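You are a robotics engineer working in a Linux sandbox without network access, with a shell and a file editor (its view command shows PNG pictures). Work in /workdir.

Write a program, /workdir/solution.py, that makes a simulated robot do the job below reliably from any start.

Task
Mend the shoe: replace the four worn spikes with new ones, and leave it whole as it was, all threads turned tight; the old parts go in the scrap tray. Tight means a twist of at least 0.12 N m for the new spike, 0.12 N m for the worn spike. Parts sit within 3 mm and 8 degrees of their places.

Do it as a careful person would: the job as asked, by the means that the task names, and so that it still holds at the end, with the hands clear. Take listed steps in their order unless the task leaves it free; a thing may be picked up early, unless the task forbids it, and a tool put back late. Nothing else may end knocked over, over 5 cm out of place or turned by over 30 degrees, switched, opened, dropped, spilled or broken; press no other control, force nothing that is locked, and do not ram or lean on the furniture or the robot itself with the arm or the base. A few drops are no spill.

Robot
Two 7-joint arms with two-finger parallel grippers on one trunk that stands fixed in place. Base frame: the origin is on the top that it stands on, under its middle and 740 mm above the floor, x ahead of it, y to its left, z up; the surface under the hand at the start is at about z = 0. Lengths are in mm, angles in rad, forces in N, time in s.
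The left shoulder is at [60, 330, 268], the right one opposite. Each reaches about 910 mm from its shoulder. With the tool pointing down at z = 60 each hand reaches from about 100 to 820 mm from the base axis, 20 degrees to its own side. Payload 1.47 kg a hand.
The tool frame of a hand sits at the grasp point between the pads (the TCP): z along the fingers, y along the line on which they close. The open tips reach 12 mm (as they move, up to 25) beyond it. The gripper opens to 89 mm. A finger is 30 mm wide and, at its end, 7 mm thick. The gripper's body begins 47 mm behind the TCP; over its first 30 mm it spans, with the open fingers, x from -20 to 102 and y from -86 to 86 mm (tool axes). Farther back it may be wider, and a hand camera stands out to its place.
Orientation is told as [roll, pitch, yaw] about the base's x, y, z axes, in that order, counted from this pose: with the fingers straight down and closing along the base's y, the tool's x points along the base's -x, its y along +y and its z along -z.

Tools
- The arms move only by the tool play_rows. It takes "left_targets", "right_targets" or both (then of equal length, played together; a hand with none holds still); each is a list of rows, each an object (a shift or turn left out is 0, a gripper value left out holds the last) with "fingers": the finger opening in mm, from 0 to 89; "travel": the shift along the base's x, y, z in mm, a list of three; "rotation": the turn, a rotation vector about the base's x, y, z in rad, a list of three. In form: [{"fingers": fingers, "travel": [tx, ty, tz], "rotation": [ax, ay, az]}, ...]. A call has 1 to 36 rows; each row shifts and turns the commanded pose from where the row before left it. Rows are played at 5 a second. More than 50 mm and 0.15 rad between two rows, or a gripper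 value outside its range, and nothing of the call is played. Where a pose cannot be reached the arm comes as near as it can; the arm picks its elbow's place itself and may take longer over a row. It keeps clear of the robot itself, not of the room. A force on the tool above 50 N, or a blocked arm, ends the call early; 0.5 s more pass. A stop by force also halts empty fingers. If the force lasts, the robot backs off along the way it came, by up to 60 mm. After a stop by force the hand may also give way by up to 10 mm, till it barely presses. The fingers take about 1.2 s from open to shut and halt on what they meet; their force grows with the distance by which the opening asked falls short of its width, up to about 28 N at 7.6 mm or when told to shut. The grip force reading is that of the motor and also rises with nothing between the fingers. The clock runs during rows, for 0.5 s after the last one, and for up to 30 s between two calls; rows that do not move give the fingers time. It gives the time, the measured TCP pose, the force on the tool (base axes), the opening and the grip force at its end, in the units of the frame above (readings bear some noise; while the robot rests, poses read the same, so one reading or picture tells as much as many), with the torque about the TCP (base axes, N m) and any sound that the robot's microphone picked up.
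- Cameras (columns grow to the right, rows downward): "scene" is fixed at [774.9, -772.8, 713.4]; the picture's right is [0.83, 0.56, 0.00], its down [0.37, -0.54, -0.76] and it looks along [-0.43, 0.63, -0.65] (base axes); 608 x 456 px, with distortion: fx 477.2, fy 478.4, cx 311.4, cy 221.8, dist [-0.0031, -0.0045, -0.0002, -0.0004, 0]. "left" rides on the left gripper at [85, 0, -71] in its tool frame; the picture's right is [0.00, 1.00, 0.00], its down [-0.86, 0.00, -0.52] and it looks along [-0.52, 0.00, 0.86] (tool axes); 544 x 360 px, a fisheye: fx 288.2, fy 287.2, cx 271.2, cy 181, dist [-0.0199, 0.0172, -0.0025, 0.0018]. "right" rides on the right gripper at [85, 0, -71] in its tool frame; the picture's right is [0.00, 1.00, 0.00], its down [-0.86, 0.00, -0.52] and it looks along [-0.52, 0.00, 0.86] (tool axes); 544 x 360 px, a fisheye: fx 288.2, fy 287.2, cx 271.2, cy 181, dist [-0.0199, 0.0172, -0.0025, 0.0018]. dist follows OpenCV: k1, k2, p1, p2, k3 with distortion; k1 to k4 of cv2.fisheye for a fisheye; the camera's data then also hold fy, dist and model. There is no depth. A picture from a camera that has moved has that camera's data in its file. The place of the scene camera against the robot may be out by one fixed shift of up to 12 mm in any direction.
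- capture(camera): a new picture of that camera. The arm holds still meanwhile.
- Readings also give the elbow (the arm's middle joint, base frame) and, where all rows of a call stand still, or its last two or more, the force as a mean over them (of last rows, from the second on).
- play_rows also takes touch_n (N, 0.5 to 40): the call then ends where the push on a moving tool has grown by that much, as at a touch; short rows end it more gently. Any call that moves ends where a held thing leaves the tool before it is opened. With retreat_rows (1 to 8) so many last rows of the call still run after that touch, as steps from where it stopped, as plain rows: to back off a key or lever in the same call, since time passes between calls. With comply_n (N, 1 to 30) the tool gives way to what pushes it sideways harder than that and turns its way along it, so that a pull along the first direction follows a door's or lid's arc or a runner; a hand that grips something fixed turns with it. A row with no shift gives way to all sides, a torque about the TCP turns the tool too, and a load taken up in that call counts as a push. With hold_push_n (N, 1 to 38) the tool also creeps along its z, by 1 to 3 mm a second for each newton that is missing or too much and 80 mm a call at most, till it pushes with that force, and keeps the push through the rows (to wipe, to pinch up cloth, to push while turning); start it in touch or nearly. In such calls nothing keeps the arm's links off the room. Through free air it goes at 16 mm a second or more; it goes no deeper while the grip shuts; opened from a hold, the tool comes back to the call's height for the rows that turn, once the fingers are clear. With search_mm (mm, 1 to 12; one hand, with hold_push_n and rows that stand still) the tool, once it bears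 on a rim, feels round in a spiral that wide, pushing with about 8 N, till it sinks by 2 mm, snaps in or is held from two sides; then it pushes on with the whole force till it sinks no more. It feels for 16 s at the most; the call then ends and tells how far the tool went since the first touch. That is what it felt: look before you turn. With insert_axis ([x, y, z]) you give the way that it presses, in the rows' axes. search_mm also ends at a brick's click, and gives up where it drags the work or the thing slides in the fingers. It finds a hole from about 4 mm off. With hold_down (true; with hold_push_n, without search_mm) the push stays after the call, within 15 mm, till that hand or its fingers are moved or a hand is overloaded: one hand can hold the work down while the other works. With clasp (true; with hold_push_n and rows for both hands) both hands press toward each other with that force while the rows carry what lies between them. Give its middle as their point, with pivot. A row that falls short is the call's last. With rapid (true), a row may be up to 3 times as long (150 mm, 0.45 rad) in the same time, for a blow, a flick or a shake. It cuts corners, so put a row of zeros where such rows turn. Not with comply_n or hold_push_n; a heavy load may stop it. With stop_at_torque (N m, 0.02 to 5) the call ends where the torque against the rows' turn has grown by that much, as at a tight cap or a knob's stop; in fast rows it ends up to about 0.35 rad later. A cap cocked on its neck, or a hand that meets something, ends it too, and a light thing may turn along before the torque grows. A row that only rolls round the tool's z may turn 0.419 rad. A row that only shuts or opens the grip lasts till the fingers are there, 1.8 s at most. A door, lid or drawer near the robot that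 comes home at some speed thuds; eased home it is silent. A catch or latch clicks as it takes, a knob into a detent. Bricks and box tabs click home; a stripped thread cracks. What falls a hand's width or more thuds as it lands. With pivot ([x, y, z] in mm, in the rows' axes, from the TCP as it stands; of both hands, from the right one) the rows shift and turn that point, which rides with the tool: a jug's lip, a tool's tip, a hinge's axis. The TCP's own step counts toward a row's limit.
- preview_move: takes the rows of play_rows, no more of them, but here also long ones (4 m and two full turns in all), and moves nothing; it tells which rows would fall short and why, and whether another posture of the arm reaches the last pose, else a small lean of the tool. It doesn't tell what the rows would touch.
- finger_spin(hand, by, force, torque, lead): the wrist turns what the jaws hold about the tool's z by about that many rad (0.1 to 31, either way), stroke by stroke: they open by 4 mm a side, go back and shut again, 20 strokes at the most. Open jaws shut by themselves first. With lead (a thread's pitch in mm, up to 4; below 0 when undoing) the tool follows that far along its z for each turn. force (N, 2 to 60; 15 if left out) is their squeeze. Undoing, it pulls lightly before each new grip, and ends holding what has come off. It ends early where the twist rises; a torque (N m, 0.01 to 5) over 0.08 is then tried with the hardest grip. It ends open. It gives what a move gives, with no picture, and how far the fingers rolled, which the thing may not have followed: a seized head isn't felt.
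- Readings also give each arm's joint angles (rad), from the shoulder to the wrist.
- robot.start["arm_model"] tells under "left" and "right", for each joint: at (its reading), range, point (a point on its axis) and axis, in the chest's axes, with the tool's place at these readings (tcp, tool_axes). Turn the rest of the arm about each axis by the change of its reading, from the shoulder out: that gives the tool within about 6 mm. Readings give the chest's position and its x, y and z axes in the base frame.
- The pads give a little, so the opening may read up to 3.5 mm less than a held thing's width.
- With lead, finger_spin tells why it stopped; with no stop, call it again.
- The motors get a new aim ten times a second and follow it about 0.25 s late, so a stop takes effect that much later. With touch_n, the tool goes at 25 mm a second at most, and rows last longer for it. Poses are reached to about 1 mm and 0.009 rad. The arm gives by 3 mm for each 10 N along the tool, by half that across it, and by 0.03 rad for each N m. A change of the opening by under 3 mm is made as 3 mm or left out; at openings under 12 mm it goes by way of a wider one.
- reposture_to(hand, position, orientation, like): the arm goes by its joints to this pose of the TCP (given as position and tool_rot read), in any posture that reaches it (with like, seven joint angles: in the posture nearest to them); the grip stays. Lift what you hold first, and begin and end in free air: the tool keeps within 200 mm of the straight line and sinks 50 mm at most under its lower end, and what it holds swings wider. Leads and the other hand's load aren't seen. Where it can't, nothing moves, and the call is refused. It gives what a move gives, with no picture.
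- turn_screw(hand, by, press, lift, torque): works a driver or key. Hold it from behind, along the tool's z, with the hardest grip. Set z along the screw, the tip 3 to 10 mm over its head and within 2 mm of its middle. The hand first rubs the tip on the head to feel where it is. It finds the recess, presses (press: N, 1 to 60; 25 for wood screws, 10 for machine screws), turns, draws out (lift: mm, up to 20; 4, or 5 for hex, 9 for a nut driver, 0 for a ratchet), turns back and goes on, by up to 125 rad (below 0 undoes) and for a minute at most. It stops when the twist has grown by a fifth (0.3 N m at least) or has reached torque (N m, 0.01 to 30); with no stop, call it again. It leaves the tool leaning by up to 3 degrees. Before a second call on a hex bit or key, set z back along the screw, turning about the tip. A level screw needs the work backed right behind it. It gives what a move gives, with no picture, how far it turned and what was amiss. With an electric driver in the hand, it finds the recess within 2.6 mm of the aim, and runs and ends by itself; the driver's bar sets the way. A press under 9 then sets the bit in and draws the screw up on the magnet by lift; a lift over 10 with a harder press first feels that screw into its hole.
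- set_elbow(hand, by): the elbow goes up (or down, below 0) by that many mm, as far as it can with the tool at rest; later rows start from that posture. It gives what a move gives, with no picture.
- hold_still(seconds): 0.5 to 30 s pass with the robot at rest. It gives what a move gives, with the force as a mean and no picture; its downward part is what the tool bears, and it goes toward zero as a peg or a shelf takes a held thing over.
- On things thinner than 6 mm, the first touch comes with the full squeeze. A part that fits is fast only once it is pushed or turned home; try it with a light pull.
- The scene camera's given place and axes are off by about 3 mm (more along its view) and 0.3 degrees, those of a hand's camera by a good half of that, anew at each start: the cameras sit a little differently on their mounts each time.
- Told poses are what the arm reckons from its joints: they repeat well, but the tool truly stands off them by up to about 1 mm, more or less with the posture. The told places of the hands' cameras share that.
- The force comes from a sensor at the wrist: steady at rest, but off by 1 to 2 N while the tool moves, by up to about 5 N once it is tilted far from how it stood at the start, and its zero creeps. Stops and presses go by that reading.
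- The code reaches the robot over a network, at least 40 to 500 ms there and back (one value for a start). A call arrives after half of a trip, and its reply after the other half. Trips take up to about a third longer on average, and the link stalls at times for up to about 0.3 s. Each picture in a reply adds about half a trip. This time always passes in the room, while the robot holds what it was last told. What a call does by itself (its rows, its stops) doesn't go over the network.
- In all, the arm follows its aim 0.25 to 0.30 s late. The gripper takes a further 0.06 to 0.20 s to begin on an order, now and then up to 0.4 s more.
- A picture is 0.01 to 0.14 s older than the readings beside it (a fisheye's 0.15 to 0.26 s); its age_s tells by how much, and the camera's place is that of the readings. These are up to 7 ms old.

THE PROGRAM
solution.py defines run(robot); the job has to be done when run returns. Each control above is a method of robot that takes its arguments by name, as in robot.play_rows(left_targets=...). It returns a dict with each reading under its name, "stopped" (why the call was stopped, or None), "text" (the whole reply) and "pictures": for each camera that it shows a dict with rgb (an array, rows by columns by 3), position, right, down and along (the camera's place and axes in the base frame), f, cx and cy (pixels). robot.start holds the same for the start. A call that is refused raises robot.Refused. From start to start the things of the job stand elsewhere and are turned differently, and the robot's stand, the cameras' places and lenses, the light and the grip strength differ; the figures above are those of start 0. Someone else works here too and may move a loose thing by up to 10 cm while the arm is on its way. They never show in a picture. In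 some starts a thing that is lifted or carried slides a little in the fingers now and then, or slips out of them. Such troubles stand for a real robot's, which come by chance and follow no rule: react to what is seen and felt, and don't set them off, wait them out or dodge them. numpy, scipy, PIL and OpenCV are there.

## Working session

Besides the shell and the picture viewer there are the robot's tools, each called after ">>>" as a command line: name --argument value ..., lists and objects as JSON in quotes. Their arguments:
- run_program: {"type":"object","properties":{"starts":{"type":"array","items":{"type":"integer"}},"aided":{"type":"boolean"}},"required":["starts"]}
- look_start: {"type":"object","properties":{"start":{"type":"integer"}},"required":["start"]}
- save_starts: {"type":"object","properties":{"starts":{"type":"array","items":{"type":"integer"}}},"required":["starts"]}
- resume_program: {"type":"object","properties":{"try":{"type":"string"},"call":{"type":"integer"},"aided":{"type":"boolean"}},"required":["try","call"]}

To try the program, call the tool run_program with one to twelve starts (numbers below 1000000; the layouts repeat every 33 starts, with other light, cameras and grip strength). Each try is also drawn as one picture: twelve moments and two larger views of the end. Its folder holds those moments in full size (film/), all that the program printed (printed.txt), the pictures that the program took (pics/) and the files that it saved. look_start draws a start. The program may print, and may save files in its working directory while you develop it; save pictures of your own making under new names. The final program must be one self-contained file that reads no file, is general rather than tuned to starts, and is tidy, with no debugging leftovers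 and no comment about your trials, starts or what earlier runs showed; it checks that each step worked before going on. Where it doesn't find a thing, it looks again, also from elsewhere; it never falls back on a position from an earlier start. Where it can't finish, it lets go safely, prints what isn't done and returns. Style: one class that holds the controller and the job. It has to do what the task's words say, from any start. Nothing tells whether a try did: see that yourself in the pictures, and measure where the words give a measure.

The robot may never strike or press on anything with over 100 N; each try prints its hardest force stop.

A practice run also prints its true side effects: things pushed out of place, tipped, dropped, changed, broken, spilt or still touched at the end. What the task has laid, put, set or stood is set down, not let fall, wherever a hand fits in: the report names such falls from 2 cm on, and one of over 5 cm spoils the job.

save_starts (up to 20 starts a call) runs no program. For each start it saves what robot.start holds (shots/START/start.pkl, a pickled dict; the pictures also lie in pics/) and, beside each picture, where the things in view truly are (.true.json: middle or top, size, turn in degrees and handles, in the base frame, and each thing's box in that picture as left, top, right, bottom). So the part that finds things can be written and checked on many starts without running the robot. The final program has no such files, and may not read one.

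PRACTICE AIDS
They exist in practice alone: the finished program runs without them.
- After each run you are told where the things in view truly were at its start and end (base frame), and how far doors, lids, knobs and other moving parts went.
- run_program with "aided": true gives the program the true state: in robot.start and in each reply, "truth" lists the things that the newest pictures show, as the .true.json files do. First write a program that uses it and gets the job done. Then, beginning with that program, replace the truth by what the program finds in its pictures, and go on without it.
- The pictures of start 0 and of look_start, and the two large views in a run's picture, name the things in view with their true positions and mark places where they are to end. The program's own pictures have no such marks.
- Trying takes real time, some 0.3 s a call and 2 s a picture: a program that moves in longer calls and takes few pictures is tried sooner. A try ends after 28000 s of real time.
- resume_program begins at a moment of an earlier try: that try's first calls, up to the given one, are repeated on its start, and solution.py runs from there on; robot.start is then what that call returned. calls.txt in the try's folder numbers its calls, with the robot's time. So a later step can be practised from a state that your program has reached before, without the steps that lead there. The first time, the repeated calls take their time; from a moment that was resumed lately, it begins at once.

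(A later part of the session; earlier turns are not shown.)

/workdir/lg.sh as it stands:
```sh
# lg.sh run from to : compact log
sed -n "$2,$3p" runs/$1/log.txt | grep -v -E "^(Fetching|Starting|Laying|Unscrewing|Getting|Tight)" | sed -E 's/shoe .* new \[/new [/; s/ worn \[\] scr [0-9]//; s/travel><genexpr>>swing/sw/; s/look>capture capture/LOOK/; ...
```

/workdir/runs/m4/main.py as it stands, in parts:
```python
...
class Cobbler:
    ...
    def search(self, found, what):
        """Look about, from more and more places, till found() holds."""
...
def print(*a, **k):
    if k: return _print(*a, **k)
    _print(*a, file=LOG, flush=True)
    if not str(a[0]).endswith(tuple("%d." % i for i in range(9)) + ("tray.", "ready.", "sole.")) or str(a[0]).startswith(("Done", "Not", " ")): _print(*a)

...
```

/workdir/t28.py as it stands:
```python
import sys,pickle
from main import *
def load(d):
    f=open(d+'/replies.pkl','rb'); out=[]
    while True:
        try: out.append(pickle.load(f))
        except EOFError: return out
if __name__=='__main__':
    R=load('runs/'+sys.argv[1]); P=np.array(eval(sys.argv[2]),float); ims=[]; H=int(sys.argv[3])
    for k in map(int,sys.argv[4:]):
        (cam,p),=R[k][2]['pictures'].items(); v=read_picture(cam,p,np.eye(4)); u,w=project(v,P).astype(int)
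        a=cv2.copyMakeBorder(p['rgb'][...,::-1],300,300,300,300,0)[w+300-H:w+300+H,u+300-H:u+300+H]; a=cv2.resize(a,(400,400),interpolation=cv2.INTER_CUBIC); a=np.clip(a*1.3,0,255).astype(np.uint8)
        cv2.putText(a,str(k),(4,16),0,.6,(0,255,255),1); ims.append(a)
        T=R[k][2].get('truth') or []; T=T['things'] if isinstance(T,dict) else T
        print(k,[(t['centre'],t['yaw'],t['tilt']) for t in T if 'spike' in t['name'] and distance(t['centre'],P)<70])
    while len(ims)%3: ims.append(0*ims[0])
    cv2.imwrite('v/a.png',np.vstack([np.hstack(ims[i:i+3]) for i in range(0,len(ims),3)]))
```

```bash
cd /workdir; grep -H "That failed\|While backing" runs/0{14,15,16,17,18,19,20,22}_*/log.txt | grep -v "no free way" | cut -c1-190; echo; sed -n '/^22 /,$p' mock_d.txt | cut -c1-140 | uniq -c | awk '{$1=$1};1' | head -150
```

```text
runs/014_start0/log.txt:  That failed: the spike isn't where it was seen.
runs/014_start0/log.txt:  That failed: the spike isn't where it was seen.
runs/014_start1/log.txt:  That failed: the arm took another posture.
runs/014_start1/log.txt:  That failed: it found no way there; nothing moved.
runs/014_start1/log.txt:  That failed: the fingers didn't come down on the sole.
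runs/014_start1/log.txt:  That failed: the fingers didn't close on a spike's rim.
runs/014_start1/log.txt:  That failed: the spike isn't where it was seen.
runs/014_start1/log.txt:  That failed: it found no way there; nothing moved.
runs/014_start1/log.txt:  That failed: the arm took another posture.
runs/014_start20/log.txt:  That failed: the arm took another posture.
runs/014_start20/log.txt:  That failed: the spike isn't where it was seen.
runs/014_start20/log.txt:  That failed: the arm took another posture.
runs/014_start20/log.txt:  That failed: it found no way there; nothing moved.
runs/014_start20/log.txt:  That failed: the arm took another posture.
runs/014_start22/log.txt:  That failed: the arm took another posture.
runs/014_start22/log.txt:  That failed: the arm took another posture.
runs/014_start22/log.txt:  That failed: the arm took another posture.
runs/015_start13/log.txt:  That failed: the spike isn't where it was seen.
runs/015_start13/log.txt:  That failed: the spike isn't where it was seen.
runs/015_start13/log.txt:  That failed: the spike isn't where it was seen.
runs/015_start13/log.txt:  That failed: the spike isn't where it was seen.
runs/015_start13/log.txt:  That failed: the spike isn't where it was seen.
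runs/015_start13/log.txt:  That failed: the spike isn't where it was seen.
runs/015_start13/log.txt:  That failed: the spike isn't where it was seen.
runs/015_start13/log.txt:  That failed: the spike isn't where it was seen.
runs/015_start13/log.txt:  That failed: the spike isn't where it was seen.
runs/015_start13/log.txt:  That failed: the spike isn't where it was seen.
runs/015_start22/log.txt:  That failed: no hand can get there.
runs/015_start22/log.txt:  That failed: the spike isn't where it was seen.
runs/015_start22/log.txt:  That failed: the spike isn't where it was seen.
runs/015_start22/log.txt:  That failed: the spike isn't where it was seen.
runs/015_start22/log.txt:  That failed: the spike isn't where it was seen.
runs/015_start22/log.txt:  That failed: the spike isn't where it was seen.
runs/015_start22/log.txt:  That failed: the spike isn't where it was seen.
runs/015_start22/log.txt:  That failed: the spike isn't where it was seen.
runs/015_start22/log.txt:  That failed: the spike isn't where it was seen.
runs/015_start22/log.txt:  While backing off: the arm fell short.
runs/015_start22/log.txt:  While backing off: the arm fell short.
runs/015_start22/log.txt:  While backing off: the arm fell short.
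runs/015_start22/log.txt:  While backing off: the arm fell short.
runs/015_start25/log.txt:  That failed: something is in the way of the spike.
runs/015_start25/log.txt:  That failed: something is in the way of the spike.
runs/015_start25/log.txt:  That failed: something is in the way of the spike.
runs/015_start25/log.txt:  That failed: something is in the way of the spike.
runs/015_start26/log.txt:  That failed: the spike isn't where it was seen.
runs/015_start26/log.txt:  That failed: the spike isn't where it was seen.
runs/015_start26/log.txt:  That failed: the spike isn't where it was seen.
runs/015_start26/log.txt:  That failed: the arm fell short.
runs/015_start26/log.txt:  That failed: the arm fell short.
runs/015_start26/log.txt:  That failed: no hand can get there.
runs/015_start26/log.txt:  That failed: the arm fell short.
runs/015_start26/log.txt:  That failed: no hand can get there.
runs/015_start26/log.txt:  That failed: the spike isn't where it was seen.
runs/015_start26/log.txt:  That failed: the spike isn't where it was seen.
runs/015_start26/log.txt:  That failed: the spike isn't where it was seen.
runs/015_start7/log.txt:  That failed: the spike isn't where it was seen.
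runs/017_start13/log.txt:  That failed: the spike isn't where it was seen.
runs/017_start26/log.txt:  That failed: the new spike didn't start in its thread.
runs/017_start26/log.txt:  That failed: stopped in row 4 (left hand): the force on the tool passed its limit at 50 N (the readings are from after the stop); the commanded pose is now the mea
runs/017_start26/log.txt:  That failed: stopped in row 4 (left hand): the force on the tool passed its limit at 50 N (the readings are from after the stop); the commanded pose is now the mea
runs/017_start26/log.txt:  That failed: the arm has no room for a move.
runs/018_start37/log.txt:  That failed: the fingers didn't close on a spike's rim.
runs/018_start38/log.txt:  That failed: stopped (left hand): the arm was blocked; the commanded pose is now the measured one.
runs/018_start38/log.txt:  That failed: stopped (right hand): the arm was blocked (arm near the robot's body); the commanded pose is now the measured one.
runs/018_start38/log.txt:  That failed: stopped (right hand): the arm was blocked (arm near the robot's body); the commanded pose is now the measured one.
runs/018_start38/log.txt:  That failed: stopped (right hand): the arm was blocked (arm near the robot's body); the commanded pose is now the measured one.
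runs/018_start38/log.txt:  That failed: stopped (right hand): the arm was blocked (arm near the robot's body); the commanded pose is now the measured one.
runs/018_start38/log.txt:  That failed: stopped (right hand): the arm was blocked (arm near the robot's body); the commanded pose is now the measured one.
runs/018_start38/log.txt:  That failed: stopped (right hand): the arm was blocked (arm near the robot's body); the commanded pose is now the measured one.
runs/018_start39/log.txt:  That failed: the fingers didn't close on a spike's rim.
runs/018_start41/log.txt:  That failed: the fingers didn't close on a spike's rim.
runs/018_start43/log.txt:  That failed: the spike isn't where it was seen.
runs/018_start43/log.txt:  That failed: the fingers didn't close on a spike's rim.
runs/018_start47/log.txt:  That failed: the arm fell short.
runs/018_start47/log.txt:  That failed: the arm fell short.
runs/018_start48/log.txt:  That failed: something is in the way of the spike.
runs/018_start48/log.txt:  That failed: something is in the way of the spike.
runs/018_start48/log.txt:  That failed: the spike isn't where it was seen.
runs/020_start52/log.txt:  That failed: a finger met something beside the spike.
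runs/020_start52/log.txt:  That failed: the spike has slipped out of the fingers.
runs/020_start52/log.txt:  That failed: a finger met something beside the spike.
runs/020_start52/log.txt:  That failed: a worn spike is nowhere to be seen.
runs/020_start61/log.txt:  That failed: the hand met something on its way.
runs/020_start63/log.txt:  That failed: the fingers didn't close on a spike's rim.
runs/022_start92/log.txt:  That failed: the fingers didn't close on a spike's rim.
runs/022_start94/log.txt:  That failed: the fingers didn't close on a spike's rim.

1 22 BAD sim 1455s calls 657 pics 214 minclear 8.1 falls [554] cpu 228s
1 [moved] [ 80.29 -59.28 7. ]
1 [slip] new [281.92 759.23 7.5 ] 180.0
1 That failed: the spike has slipped out of the fingers.
5 That failed: the spike isn't where it was seen.
1 That failed: a loose new spike is nowhere to be seen.
5 That failed: the spike isn't where it was seen.
2 That failed: a loose new spike is nowhere to be seen.
1 That failed: the spike isn't where it was seen.
2 That failed: a loose new spike is nowhere to be seen.
1 Not done: socket 8 is empty.
1 23 BAD sim 1588s calls 659 pics 341 minclear 12.9 falls [441] cpu 217s
1 [moved] [ 370.56 -434.12 7. ]
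1 [slip] new [ 270.89 -173.15 146.5 ] 179.99999879258172
1 That failed: the spike has slipped out of the fingers.
16 That failed: a loose new spike is nowhere to be seen.
1 Not done: socket 8 is empty.
1 24 OK sim 719s calls 365 pics 43 minclear 16.8 falls [76] cpu 49s
1 [slip] worn [ 499.62 -478.94 9. ] 180.0
1 That failed: the spike has slipped out of the fingers.
1 25 BAD sim 526s calls 254 pics 69 minclear 18.1 falls [57] cpu 64s
1 [slip] new [201.15 171.46 146.51] 179.9636757893734
1 That failed: the spike has slipped out of the fingers.
1 [moved] [ 237.56 -272.44 7. ]
12 That failed: no hand can get there.
1 Not done: socket 5 is empty; socket 6 is worn; socket 8 is worn.
1 26 OK sim 799s calls 393 pics 38 minclear 8.6 falls [] cpu 65s
1 [moved] [ 343.89 -318.61 7. ]
1 27 OK sim 747s calls 367 pics 45 minclear 13.0 falls [117, 77] cpu 55s
1 [moved] [ 399.29 -126.21 7. ]
1 That failed: the spike isn't where it was seen.
1 [slip] worn [117.74 -36.5 11. ] 1.2074182697257333e-06
1 That failed: the spike has slipped out of the fingers.
1 [slip] worn [154.44 37.77 5. ] 179.99999829245272
1 That failed: the spike has slipped out of the fingers.
1 28 BAD sim 2500s calls 971 pics 574 minclear 16.0 falls [209, 290] cpu 322s
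1 [moved] [149.95 145.83 7. ]
1 [slip] worn [238.12 713.1 7.81] 25.496621883322053
1 That failed: the spike has slipped out of the fingers.
6 That failed: a worn spike is nowhere to be seen.
1 [slip] new [303.58 198.62 151.38] 89.99999999999996
1 That failed: the spike has slipped out of the fingers.
12 That failed: a worn spike is nowhere to be seen.
3 That failed: the spike isn't where it was seen.
2 That failed: a loose new spike is nowhere to be seen.
1 That failed: the spike isn't where it was seen.
1 That failed: a loose new spike is nowhere to be seen.
5 That failed: the spike isn't where it was seen.
1 That failed: a loose new spike is nowhere to be seen.
1 That failed: the spike isn't where it was seen.
1 That failed: a loose new spike is nowhere to be seen.
1 That failed: the spike isn't where it was seen.
1 Not done: socket 8 is empty; 1 worn spike(s) not seen in the tray.
1 29 BAD sim 1514s calls 618 pics 342 minclear 16.7 falls [297] cpu 240s
1 [moved] [ 354.13 -388.09 7.23]
1 That failed: the spike isn't where it was seen.
1 [slip] new [ 18.36 -955.6 7.81] 25.49662188332164
1 That failed: the spike has slipped out of the fingers.
16 That failed: a loose new spike is nowhere to be seen.
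1 Not done: socket 8 is empty.
1 30 BAD sim 1838s calls 781 pics 348 minclear 16.1 falls [57] cpu 338s
1 [moved] [217.26 9.46 7. ]
1 [slip] new [ 313.73 -293.21 151.62] 89.99999019453129
1 That failed: the spike has slipped out of the fingers.
16 That failed: a loose new spike is nowhere to be seen.
1 Not done: socket 8 is empty.
1 31 OK sim 777s calls 391 pics 54 minclear 11.8 falls [79] cpu 68s
1 [moved] [65.9 58.34 7. ]
1 [slip] new [ 502.11 -368.02 16.65] 89.99998300886345
1 That failed: the spike has slipped out of the fingers.
1 32 OK sim 623s calls 326 pics 35 minclear 9.2 falls [] cpu 46s
1 [moved] [ 666.88 -386.67 7. ]grep: runs/016_*/log.txt: No such file or directory
grep: runs/019_*/log.txt: No such file or directory
```

```bash
cd /workdir; n=$(grep -n "finger met something" runs/020_start52/log.txt | head -1 | cut -d: -f1); sh lg.sh 020_start52 $((n-42)) $((n+62)) 200
```

```text
29 unscrew>lifts_off l 3x{'travel': [0, 0, 1.3]}  t 77.7 p [399.6, -269, 167.8] F [1.4, -2, -6.1] w 24.8  
30 unscrew>lifts_off l 2x{'travel': [0, 0, -3.9]}  t 79.3 p [399.1, -268.8, 168] F [0.2, -0.2, -0.1] w 35.5  
31 grip_at>roll_back>twist l 7x{'rotation': [0, 0, -0.3], 'travel': [0, 0, -0.14]}  t 81.5 p [398.9, -268.2, 166.8] F [-0.4, 0.1, -0.5] w 35.5  
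32 unscrew>grip_at>shut l 1x{'fingers': 0}  t 83.1 p [398.7, -268.2, 166.8] F [-0.1, 0.7, -0.1] w 24.8  
33 unscrew>twist l 11x{'rotation': [0, 0, 0.19], 'travel': [0, 0, 0.09]}  t 86.1 p [399.5, -268.7, 167.8] F [0.3, -0.4, 0.4] w 24.8  
34 unscrew>lifts_off l 3x{'travel': [0, 0, 1.3]}  t 87.5 p [399.5, -268.7, 167.8] F [1.2, -1.8, -6.2] w 24.8  
35 unscrew>lifts_off l 2x{'travel': [0, 0, -3.9]}  t 88.9 p [399.2, -268.8, 168.3] F [-0.1, -0.1, 0] w 35.5  
36 grip_at>roll_back>twist l 8x{'rotation': [0, 0, -0.26], 'travel': [0, 0, -0.13]}  t 91.3 p [398.9, -267.8, 166.3] F [0.1, 0.4, -0.6] w 35.5  
37 unscrew>grip_at>shut l 1x{'fingers': 0}  t 92.8 p [399.6, -268.4, 166.7] F [0.1, 2.3, 0.2] w 24.8  
38 unscrew>twist l 11x{'rotation': [0, 0, 0.19], 'travel': [0, 0, 0.09]}  t 95.8 p [399.2, -268.4, 168.2] F [0.3, 0.2, -0.4] w 24.8  
39 unscrew>lifts_off l 3x{'travel': [0, 0, 1.3]}  t 97.2 p [398.9, -268.3, 172.6] F [0, 0, 0.2] w 24.8  
40 unscrew>leave_socket>move l 2x{'travel': [0, 0, 6]} {'touch_n': 10.0} t 98.5 p [399, -268.2, 184.1] F [0.1, 0.3, -0.4] w 24.8  
41 leave_socket>roll_back>twist l 7x{'rotation': [0, 0, -0.3], 'travel': [0, 0, -0.14]}  t 100.7 p [399.5, -267.8, 183.9] F [0.3, -0.1, -0.1] w 24.8  
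42 unscrew>leave_socket>withdraw l 3x{'travel': [0.03, -0.01, 6.67]} {'touch_n': 10.0} t 102.3 p [399.3, -267.7, 203.2] F [0.2, 0, -0.1] w 24.8  
== laying worn spike 1 in the tray
43 <genexpr>>swing>reposture l   t 107.5 p [110.1, -90.1, 247.9] F [0.5, -0.1, -0.1] w 24.5 q [1.669, -0.452, -0.305, 2.559, 0.276, 0.627, -2.649] 
44 <genexpr>>swing>reposture l   t 109.0 p [156.1, -27.7, 111.6] F [0.2, 0.3, 0.1] w 24.5 q [1.414, -0.236, -0.098, 2.714, -0.148, 0.497, -2.749] 
45 scrap>LOOK left
   new [[454, -281, 7], [357, -388, 7], [525, -492, 7], [240, -256, 7]]
46 scrap>put_down>move l 6x{'travel': [0.88, -1.48, -9.81]} {'touch_n': 10.0} t 113.1 p [161, -36.5, 53.4] F [0.2, -0.1, -0.2] w 24.5  
47 scrap>put_down>feel_toward l 26x{'travel': [0.02, -0, -1.49]} {'touch_n': 3.0} t 116.9 p [161.2, -36.6, 34.1] F [0, 0.3, 0.5] w 24.5  ["STOP 15 touch
48 scrap>put_down>release l 1x{'fingers': 36.0}  t 118.3 p [161.2, -36.6, 34] F [-0.2, 0.1, 0] w 36.5  
49 scrap>put_down>move l 2x{'travel': [0.1, 0.01, 9.36]} {'touch_n': 10.0} t 119.8 p [161.6, -36.5, 52.9] F [0.2, 0, 0.4] w 36.5  
50 scrap>put_down>withdraw l 3x{'travel': [-0.58, 1.01, 6.56]} {'touch_n': 10.0} t 121.4 p [159.9, -33.8, 72.3] F [0.7, 0.5, -0.2] w 36.5  
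51 scrap>LOOK left
   new [[454, -281, 7], [357, -388, 7], [525, -492, 7], [240, -256, 7]]
== fetching a new spike for socket 1
52 <genexpr>>swing>reposture l   t 124.1 p [109.8, -89.9, 248] F [0.3, -0.1, 0] w 36.5 q [1.672, -0.456, -0.307, 2.564, 0.272, 0.621, -2.644] 
53 <genexpr>>swing>reposture l   t 126.7 p [234.2, -253.2, 189.3] F [0.2, 0.3, -0.3] w 36.5 q [1.339, 0.504, -0.075, 1.471, 0.038, 1.168, -2.409] 
54 look_at>LOOK left
   new [[240, -256, 7], [454, -281, 7], [357, -388, 7], [525, -492, 7]]
   locate 1 [ 239.52 -255.66    7.  ] tilt 0 misfit 0.056 floor 0.0 truth [240, -256, 7] tilt 0 err [-0.48  0.34  0.  ]
55 <genexpr>>swing>reposture l   t 129.7 p [239.5, -256.2, 229.6] F [-0.1, 0.3, 0] w 36.5 q [1.398, 0.503, -0.169, 1.363, 0.086, 1.279, -1.651] 
56 fetch>move l 15x{'travel': [0, 0.04, -9.34]} {'touch_n': 10.0} t 136.1 p [239.5, -255.3, 90] F [0.4, 0.1, 0.1] w 36.5  
57 fetch>LOOK left
   new [[240, -256, 7], [358, -388, 7], [454, -281, 7]]
   locate 2 [ 239.59 -255.79    7.  ] tilt 0 misfit 0.059 floor 0.0 truth [240, -256, 7] tilt 0 err [-0.41  0.21  0.  ]
58 fetch>pick_up>move l 5x{'travel': [0.02, -0.1, -8.1]} {'touch_n': 10.0} t 139.3 p [239.5, -256.2, 49.3] F [0.2, 0.2, 0.2] w 36.5  
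59 fetch>pick_up>feel_toward l 14x{'travel': [0.01, 0.03, -1.41]} {'touch_n': 5} t 142.0 p [238.6, -256.7, 41.4] F [-0.6, -0.5, -1.1] w 36.5  ["STOP 8 touch
60 fetch>pick_up>feel_toward l 8x{'travel': [0.12, 0.11, -1.49]} {'touch_n': 5} t 143.4 p [238.6, -256.9, 41.1] F [-1.6, -1.2, -0.8] w 36.5  ["STOP 4 touch
  That failed: a finger met something beside the spike.
61 back_off>release l 1x{'fingers': 36.0}  t 144.5 p [237.8, -257.1, 41.8] F [-1.8, -4.4, -1.7] w 36.5  
62 back_off>withdraw l 22x{'travel': [0.04, -0.04, 10]} {'touch_n': 10.0} t 145.9 p [239.2, -256.8, 45.9] F [0.1, -1, 2.2] w 36.5  ["STOP 2 touch
63 back_off>withdraw l 22x{'travel': [-0.02, -0.05, 9.81]} {'touch_n': 10.0} t 155.2 p [239.6, -258.4, 260] F [-0.2, 0.3, 0.3] w 36.5  
64 back_off>LOOK scene
   new [[455, -280, 7], [241, -255, 7], [358, -386, 7], [527, -491, 7]]
65 back_off>LOOK left
   new [[241, -256, 7], [358, -388, 7], [527, -494, 7], [455, -280, 7]]
== FAILED
== fetching a new spike for socket 1
66 <genexpr>>swing>reposture l   t 159.2 p [725.7, -167.7, 261.2] F [0.6, 0, -0.7] w 36.5 q [0.679, 1.035, -0.276, 0.658, 0.649, 0.892, -2.37] 
67 <genexpr>>swing>reposture l   t 161.5 p [510.3, -220.6, 106.4] F [0, 0.2, 0.4] w 36.5 q [0.67, 0.96, 0.08, 1.059, 0.606, 1.131, -2.69] 
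68 look_at>LOOK left
   new [[455, -281, 7], [527, -495, 7], [241, -256, 7], [358, -388, 7]]
   locate 1 [ 454.65 -280.21    7.  ] tilt 0 misfit 0.042 floor 0.0 truth [455, -281, 7] tilt 0 err [-0.35  0.79  0.  ]
69 <genexpr>>swing>reposture l   t 175.4 p [395.5, 88.1, 363.1] F [0.1, 0.2, 0] w 36.5 q [0.637, -0.002, -0.058, 1.625, 0.075, 1.759, -2.578] 
70 <genexpr>>swing>reposture l   t 178.3 p [181.9, 431.4, 380.4] F [0.1, 0.2, -0.2] w 36.5 q [0.892, -0.972, -0.466, 2.206, -0.464, 2.382, -2.456] 
71 <genexpr>>swing>reposture l   t 180.1 p [69, 177.2, 431.9] F [0.1, 0.3, -0.1] w 36.5 q [1.534, -0.799, 0.248, 2.094, -0.234, 2.089, -2.475] 
72 <genexpr>>swing>reposture l   t 181.8 p [-239.4, 346.9, 360.4] F [0.2, 0.5, -0.1] w 36.5 q [2.18, -0.62, 0.958, 1.979, -0.009, 1.792, -2.492] 
73 <genexpr>>swing>reposture r   t 183.9 p [360, -760.9, 180.1] F [0.3, -0.6, 0] w 36.0 q [-1.669, 0.541, 0.778, 1.604, -0.133, 1.363, 1.623] 
74 <genexpr>>swing>reposture r   t 185.8 p [482.8, -295.7, 84.1] F [0.1, 0.1, -1.3] w 36.0 q [-0.913, 0.623, 0.991, 1.97, -0.253, 1.244, 0.747] 
75 fetch>move r 1x{'travel': [-1.53, 0.12, -0.01]} {'touch_n': 10.0} t 187.7 p [480.1, -296.1, 83.9] F [0.1, 0.2, -1.5] w 36.0  
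76 fetch>LOOK right
   new [[454, -279, 7], [357, -387, 7], [527, -495, 7], [241, -256, 7]]
   locate 2 [ 454.78 -279.72    7.  ] tilt 0 misfit 0.081 floor 0.0 truth [455, -281, 7] tilt 0 err [-0.22  1.28  0.  ]
77 fetch>pick_up>move r 4x{'travel': [-3.74, 2.6, -8.78]} {'touch_n': 10.0} t 191.6 p [464.8, -285.8, 48.3] F [0.1, -0.1, -1.3] w 36.0  
78 fetch>pick_up>feel_toward r 13x{'travel': [-0.6, 0.37, -1.32]} {'touch_n': 5} t 195.0 p [457.4, -280.1, 32.3] F [0.1, 0.1, -1.4] w 36.0  
79 fetch>pick_up>shut r 1x{'fingers': 0}  t 196.6 p [457.3, -280.2, 32.2] F [-0.2, 0, -1] w 24.5  
80 fetch>pick_up>withdraw r 6x{'travel': [4.12, -2.41, 8.79]} {'touch_n': 10.0} t 199.8 p [482.3, -294.1, 84.8] F [0.1, -0.1, -1.3] w 24.5  
81 look_in_hand>LOOK right
   new [[358, -387, 7], [527, -495, 7], [241, -256, 7]]
   inside [ 9.9   0.   23.29] axis [-0.48 -0.01 -0.88] truth [480, -293, 60] tilt 0 err [ 0.31  0.21 -0.4 ]
== starting a new spike in socket 1
82 <genexpr>>swing>reposture r   t 203.2 p [429.5, -512.3, 104.6] F [0, -0.1, -1.6] w 24.5 q [-1.241, 0.531, 0.876, 1.908, -0.314, 1.407, 0.323] 
83 set_aside>put_down>move r 6x{'travel': [-4.24, 2.17, -8.73]} {'touch_n': 10.0} t 207.3 p [403.8, -500.1, 52.9] F [0.2, 0.1, -1.4] w 24.5  
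84 set_aside>put_down>feel_toward r 26x{'travel': [0.01, 0.03, -1.49]} {'touch_n': 3.0} t 211.3 p [404, -500.4, 32] F [0.1, 0, -0.7] w 24.5  ["stopped in row 16 (right hand): touch
85 set_aside>put_down>release r 1x{'fingers': 36.0}  t 212.7 p [403.9, -500.5, 31.9] F [0.1, 0, -1.3] w 35.5  
86 set_aside>put_down>move r 3x{'travel': [0.06, 0.4, 6.77]} {'touch_n': 10.0} t 214.3 p [404.5, -499.2, 52.7] F [0.2, 0.2, -1.2] w 35.5  
87 set_aside>put_down>withdraw r 5x{'travel': [3.3, -1.93, 7.03]} {'touch_n': 10.0} t 216.7 p [420.5, -508.7, 87.2] F [-0.2, -0.1, -1.4] w 35.5  
== fetching a new spike for socket 1
88 <genexpr>>swing>reposture r   t 218.4 p [426.7, -499.5, 131.6] F [-0.3, 0, -0.4] w 35.5 q [-1.377, 0.236, 1.047, 2.149, -0.323, 1.187, -0.143] 
89 look_at>LOOK right
   new [[403, -498, 7], [358, -385, 7], [239, -251, 7], [527, -495, 7]]
   locate 1 [ 403.65 -497.69    7.  ] tilt 0 misfit 0.039 floor 0.0 truth [402, -500, 7] tilt 0 err [1.65 2.31 0.  ]
90 <genexpr>>swing>reposture r   t 221.2 p [403.3, -498.4, 89.8] F [0.1, 0, 0.1] w 35.5 q [-1.265, -0.068, 0.817, 2.539, 0.08, 0.653, -0.775] 
91 fetch>move r 1x{'travel': [0.35, 0.71, -0.3]} {'touch_n': 10.0} t 222.3 p [403.7, -497.2, 89.5] F [-0.1, 0.1, -0.1] w 35.5  
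92 fetch>LOOK right
   new [[402, -498, 7], [358, -385, 7], [238, -251, 7], [527, -495, 7]]
   locate 2 [ 403.29 -497.47    7.  ] tilt 0 misfit 0.047 floor 0.0 truth [402, -500, 7] tilt 0 err [1.29 2.53 0.  ]
93 fetch>pick_up>move r 5x{'travel': [-0.08, -0.05, -8]} {'touch_n': 10.0} t 225.5 p [403.8, -496.9, 48.8] F [-0.1, -0.2, 0.4] w 35.5  
94 fetch>pick_up>feel_toward r 13x{'travel': [-0.04, -0.04, -1.48]} {'touch_n': 5} t 228.9 p [403.7, -497.6, 29.2] F [0.2, 0, 0.3] w 35.5  
95 fetch>pick_up>shut r 1x{'fingers': 0}  t 230.5 p [403.7, -497.4, 30.2] F [-0.3, 0.1, 0.5] w 24.8  
96 fetch>pick_up>withdraw r 4x{'travel': [0, 0, 10]} {'touch_n': 10.0} t 232.9 p [403.4, -497.9, 70.1] F [-0.2, 0, 0.1] w 24.8  
97 look_in_hand>LOOK right
   new [[357, -384, 7], [237, -250, 7], [527, -495, 7]]
   inside [-0.41  0.   23.2 ] axis [ 0.  0. -1.] truth [401, -499, 47] tilt 0 err [ 2.    0.99 -0.1 ]
== starting a new spike in socket 1
98 <genexpr>>swing>reposture r   t 236.2 p [398.8, -267.9, 225.2] F [0.1, 0.1, -0.1] w 24.8 q [-0.895, -0.73, 0.894, 2.424, 0.576, 1.278, -0.59] 
99 insert>move r 5x{'travel': [0.02, -0.07, -8.4]} {'touch_n': 10.0} t 238.7 p [398.5, -269.1, 183.1] F [-0.3, -0.1, -0.2] w 24.8  
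```

```bash
cd /workdir; n=$(grep -n "has slipped" runs/020_start52/log.txt | head -1 | cut -d: -f1); sh lg.sh 020_start52 $((n-9)) $((n+45)) 220; cat > t58.py <<'EOF'
# slides and slips in the real runs: grip width changes and text
import sys,glob,re
from t28 import *
for d in sorted(glob.glob('runs/0[12][0-9]_start*')):
    try: R=load(d)
    except Exception: continue
    for k,r in enumerate(R[1:],1):
        if r[0] in('capture','refused'): continue
        t=r[2]['text']
        for l in t.split('\n'):
            if re.search(r'left the|leaves|slid|slip|thud|crack|click|sound',l): print(d,k,r[0],l[:150])
EOF
python t58.py | head -40
```

```text
141 unscrew>twist r 11x{'rotation': [0, 0, 0.19], 'travel': [0, 0, 0.09]}  t 323.1 p [310.8, -144.3, 167.3] F [0, 0.2, 0.7] w 24.0  
142 unscrew>lifts_off r 3x{'travel': [0, 0, 1.3]}  t 324.5 p [310.8, -144.3, 167.3] F [4.4, 2.8, -9.7] w 24.0  
143 unscrew>lifts_off r 2x{'travel': [0, 0, -3.9]}  t 326.1 p [310.9, -144.2, 167.5] F [-0.2, 0, 0] w 36.0  
144 grip_at>roll_back>twist r 7x{'rotation': [0, 0, -0.3], 'travel': [0, 0, -0.14]}  t 328.3 p [310.7, -144.1, 166.7] F [-0.1, -0.2, -0.1] w 36.0  
145 unscrew>grip_at>shut r 1x{'fingers': 0}  t 330.3 p [311, -144, 167.1] F [-0.7, 0.5, 0.3] w 24.0  
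146 unscrew>twist r 11x{'rotation': [0, 0, 0.19], 'travel': [0, 0, 0.09]}  t 333.3 p [310.8, -144.4, 168] F [0.2, 0.2, 0.3] w 24.0  
147 unscrew>lifts_off r 3x{'travel': [0, 0, 1.3]}  t 334.7 p [310.6, -144.5, 172.5] F [0, 0, 0.1] w 24.0  
148 unscrew>leave_socket>move r 2x{'travel': [0, 0, 6]} {'touch_n': 10.0} t 336.0 p [311, -144.5, 184] F [-0.1, -0.1, 0] w 24.0  
149 leave_socket>roll_back>twist r 7x{'rotation': [0, 0, -0.3], 'travel': [0, 0, -0.14]}  t 337.3 p [311.2, -144.4, 183.7] F [-0.1, -0.3, 0.1] w 0.0  ['stopped in row 3 (right hand): the held thing left the tool
  That failed: the spike has slipped out of the fingers.
150 back_off>release r 1x{'fingers': 36.0}  t 338.8 p [311.2, -144.4, 183.8] F [0, 0, 0.1] w 36.0  
151 back_off>withdraw r 3x{'travel': [-0.02, 0, 6.67]} {'touch_n': 10.0} t 340.5 p [311.1, -144.3, 204.1] F [-0.1, 0, -0.2] w 36.0  
152 back_off>LOOK scene
   new [[241, -254, 7], [358, -386, 7], [527, -491, 7]] worn [[309, -147, 146]] scr 1
153 back_off>LOOK right
   new [[241, -254, 7], [358, -386, 7], [527, -491, 7]] worn [[310, -143, 146]] scr 1
== FAILED
== finding worn spike 2
Finding worn spike 2.
154 <genexpr>>swing>reposture r   t 344.0 p [322.2, -150.4, 272.2] F [0.2, 0, 0.1] w 36.0 q [-0.01, -0.632, 0.483, 2.407, 0.288, 1.323, -2.3] 
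155 look_at>LOOK right
   new [[239, -257, 7], [358, -388, 7], [527, -491, 7]] worn [[310, -144, 146]] scr 1
   locate 1 [ 309.87 -143.48  146.  ] tilt 0 misfit 0.053 floor 139.0 truth [311, -144, 143] tilt 0 err [-1.13  0.52  3.  ]
156 <genexpr>>swing>reposture r   t 346.5 p [310, -143.6, 228.9] F [0, 0.3, 0.3] w 36.0 q [0.087, -0.618, 0.476, 2.529, 0.288, 1.197, -2.505] 
157 recover_stray>fetch>move r 1x{'travel': [-0.13, 0.12, -0.4], 'rotation': [0, -0.01, 0]} {'touch_n': 10.0} t 347.4 p [309.9, -143.7, 228.6] F [-0.1, 0.2, 0.1] w 36.0  
158 fetch>LOOK right
   new [[240, -256, 7], [358, -388, 7], [528, -494, 7]] worn [[310, -144, 146]] scr 1
   locate 2 [ 309.83 -143.5   146.  ] tilt 0 misfit 0.049 floor 139.0 truth [311, -144, 143] tilt 0 err [-1.17  0.5   3.  ]
159 fetch>pick_up>move r 5x{'travel': [-0.01, 0.04, -8.02]} {'touch_n': 10.0} t 350.7 p [309.7, -143.7, 187.4] F [0.1, 0.1, 0] w 36.0  
160 fetch>pick_up>move r 1x{'travel': [0.13, 0.2, 1.1], 'rotation': [-0, -0, 0]}  t 351.7 p [309.5, -143.4, 189.4] F [0.1, 0, -0.3] w 36.0  
161 fetch>pick_up>feel_toward r 14x{'travel': [0.02, -0.01, -1.49]} {'touch_n': 5} t 355.3 p [310.2, -143.6, 167.8] F [0.1, 0.1, 0] w 36.0  
162 fetch>pick_up>shut r 1x{'fingers': 0}  t 356.9 p [309.9, -143.9, 167.9] F [-0.1, -1.4, -0.1] w 24.5  
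163 fetch>pick_up>withdraw r 5x{'travel': [0, 0.02, 8]} {'touch_n': 10.0} t 358.1 p [309.9, -143.9, 167.9] F [0, -0.6, -0.2] w 24.5  ["stopped in row 2 (right hand): touch
164 fetch>pick_up>withdraw r 5x{'travel': [0, 0.02, 8]} {'touch_n': 10.0} t 359.4 p [309.9, -143.9, 167.9] F [-0.1, 0.1, 0.1] w 24.5  ["stopped in row 2 (right hand): touch
== laying worn spike 2 in the tray
165 <genexpr>>swing>reposture r   t 361.3 p [322, -150.7, 271.7] F [-0.2, 0.5, -0.4] w 24.5 q [0.033, -0.62, 0.452, 2.409, 0.265, 1.314, -2.283] 
166 <genexpr>>swing>reposture r   t 362.9 p [157.1, 10.6, 263.7] F [0.2, 0.1, -0.4] w 24.5 q [0.401, -0.614, 0.653, 2.377, 0.534, 1.286, -1.747] 
167 <genexpr>>swing>reposture r   t 365.0 p [189, -30.9, 110.4] F [-0.6, 0.3, 0.4] w 24.5 q [0.546, -0.143, 0.761, 2.51, -0.18, 0.991, -0.682] 
168 scrap>LOOK right
   new [[240, -256, 7], [358, -388, 7], [528, -494, 7]]
169 scrap>put_down>move r 6x{'travel': [1.72, -2.97, -9.38]} {'touch_n': 10.0} t 369.0 p [199.1, -49.3, 53.9] F [-0.3, 0.1, 0.5] w 24.5  
170 scrap>put_down>feel_toward r 26x{'travel': [0.01, 0.02, -1.45]} {'touch_n': 3.0} t 372.9 p [199.3, -49, 33.7] F [-0.3, 0.6, 0.7] w 24.5  ["stopped in row 16 (right hand): touch
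171 scrap>put_down>release r 1x{'fingers': 36.0}  t 374.1 p [199.4, -49.2, 33.7] F [-0.3, 0.1, 0.4] w 36.0  
172 scrap>put_down>move r 3x{'travel': [-0.02, 0.15, 6.81]} {'touch_n': 10.0} t 375.8 p [199.2, -48.6, 54.5] F [-0.3, 0.4, 0.2] w 36.0  
173 scrap>put_down>withdraw r 3x{'travel': [-1.17, 1.96, 6.26]} {'touch_n': 10.0} t 377.3 p [195.6, -42.7, 72.9] F [-0.5, 0.5, 0.4] w 36.0  
174 scrap>LOOK right
   new [[240, -256, 7], [358, -388, 7], [528, -494, 7]]
== fetching a new spike for socket 5
175 <genexpr>>swing>reposture r   t 379.7 p [189.5, -31.3, 110.3] F [-0.1, 0.4, 0.5] w 36.0 q [0.552, -0.15, 0.757, 2.517, -0.18, 0.983, -0.686] 
176 <genexpr>>swing>reposture r   t 381.9 p [157.2, 10.2, 264.1] F [-0.1, -0.2, -0.5] w 36.0 q [0.405, -0.618, 0.653, 2.381, 0.532, 1.285, -1.745] 
177 <genexpr>>swing>reposture r   t 384.6 p [488.8, -392.7, 309] F [0, 0.3, 0.2] w 36.0 q [-0.037, -0.3, 0.009, 2.178, -0.276, 1.103, -1.436] 
178 <genexpr>>swing>reposture r   t 386.5 p [364.8, -399, 133.2] F [0.1, 0.2, 0] w 36.0 q [-0.04, -0.407, -0.185, 2.726, -0.105, 0.819, -2.234] 
179 look_at>LOOK right
runs/020_start52 149 play_rows stopped in row 3 (right hand): the held thing left the tool; the commanded pose is now the measured one
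```

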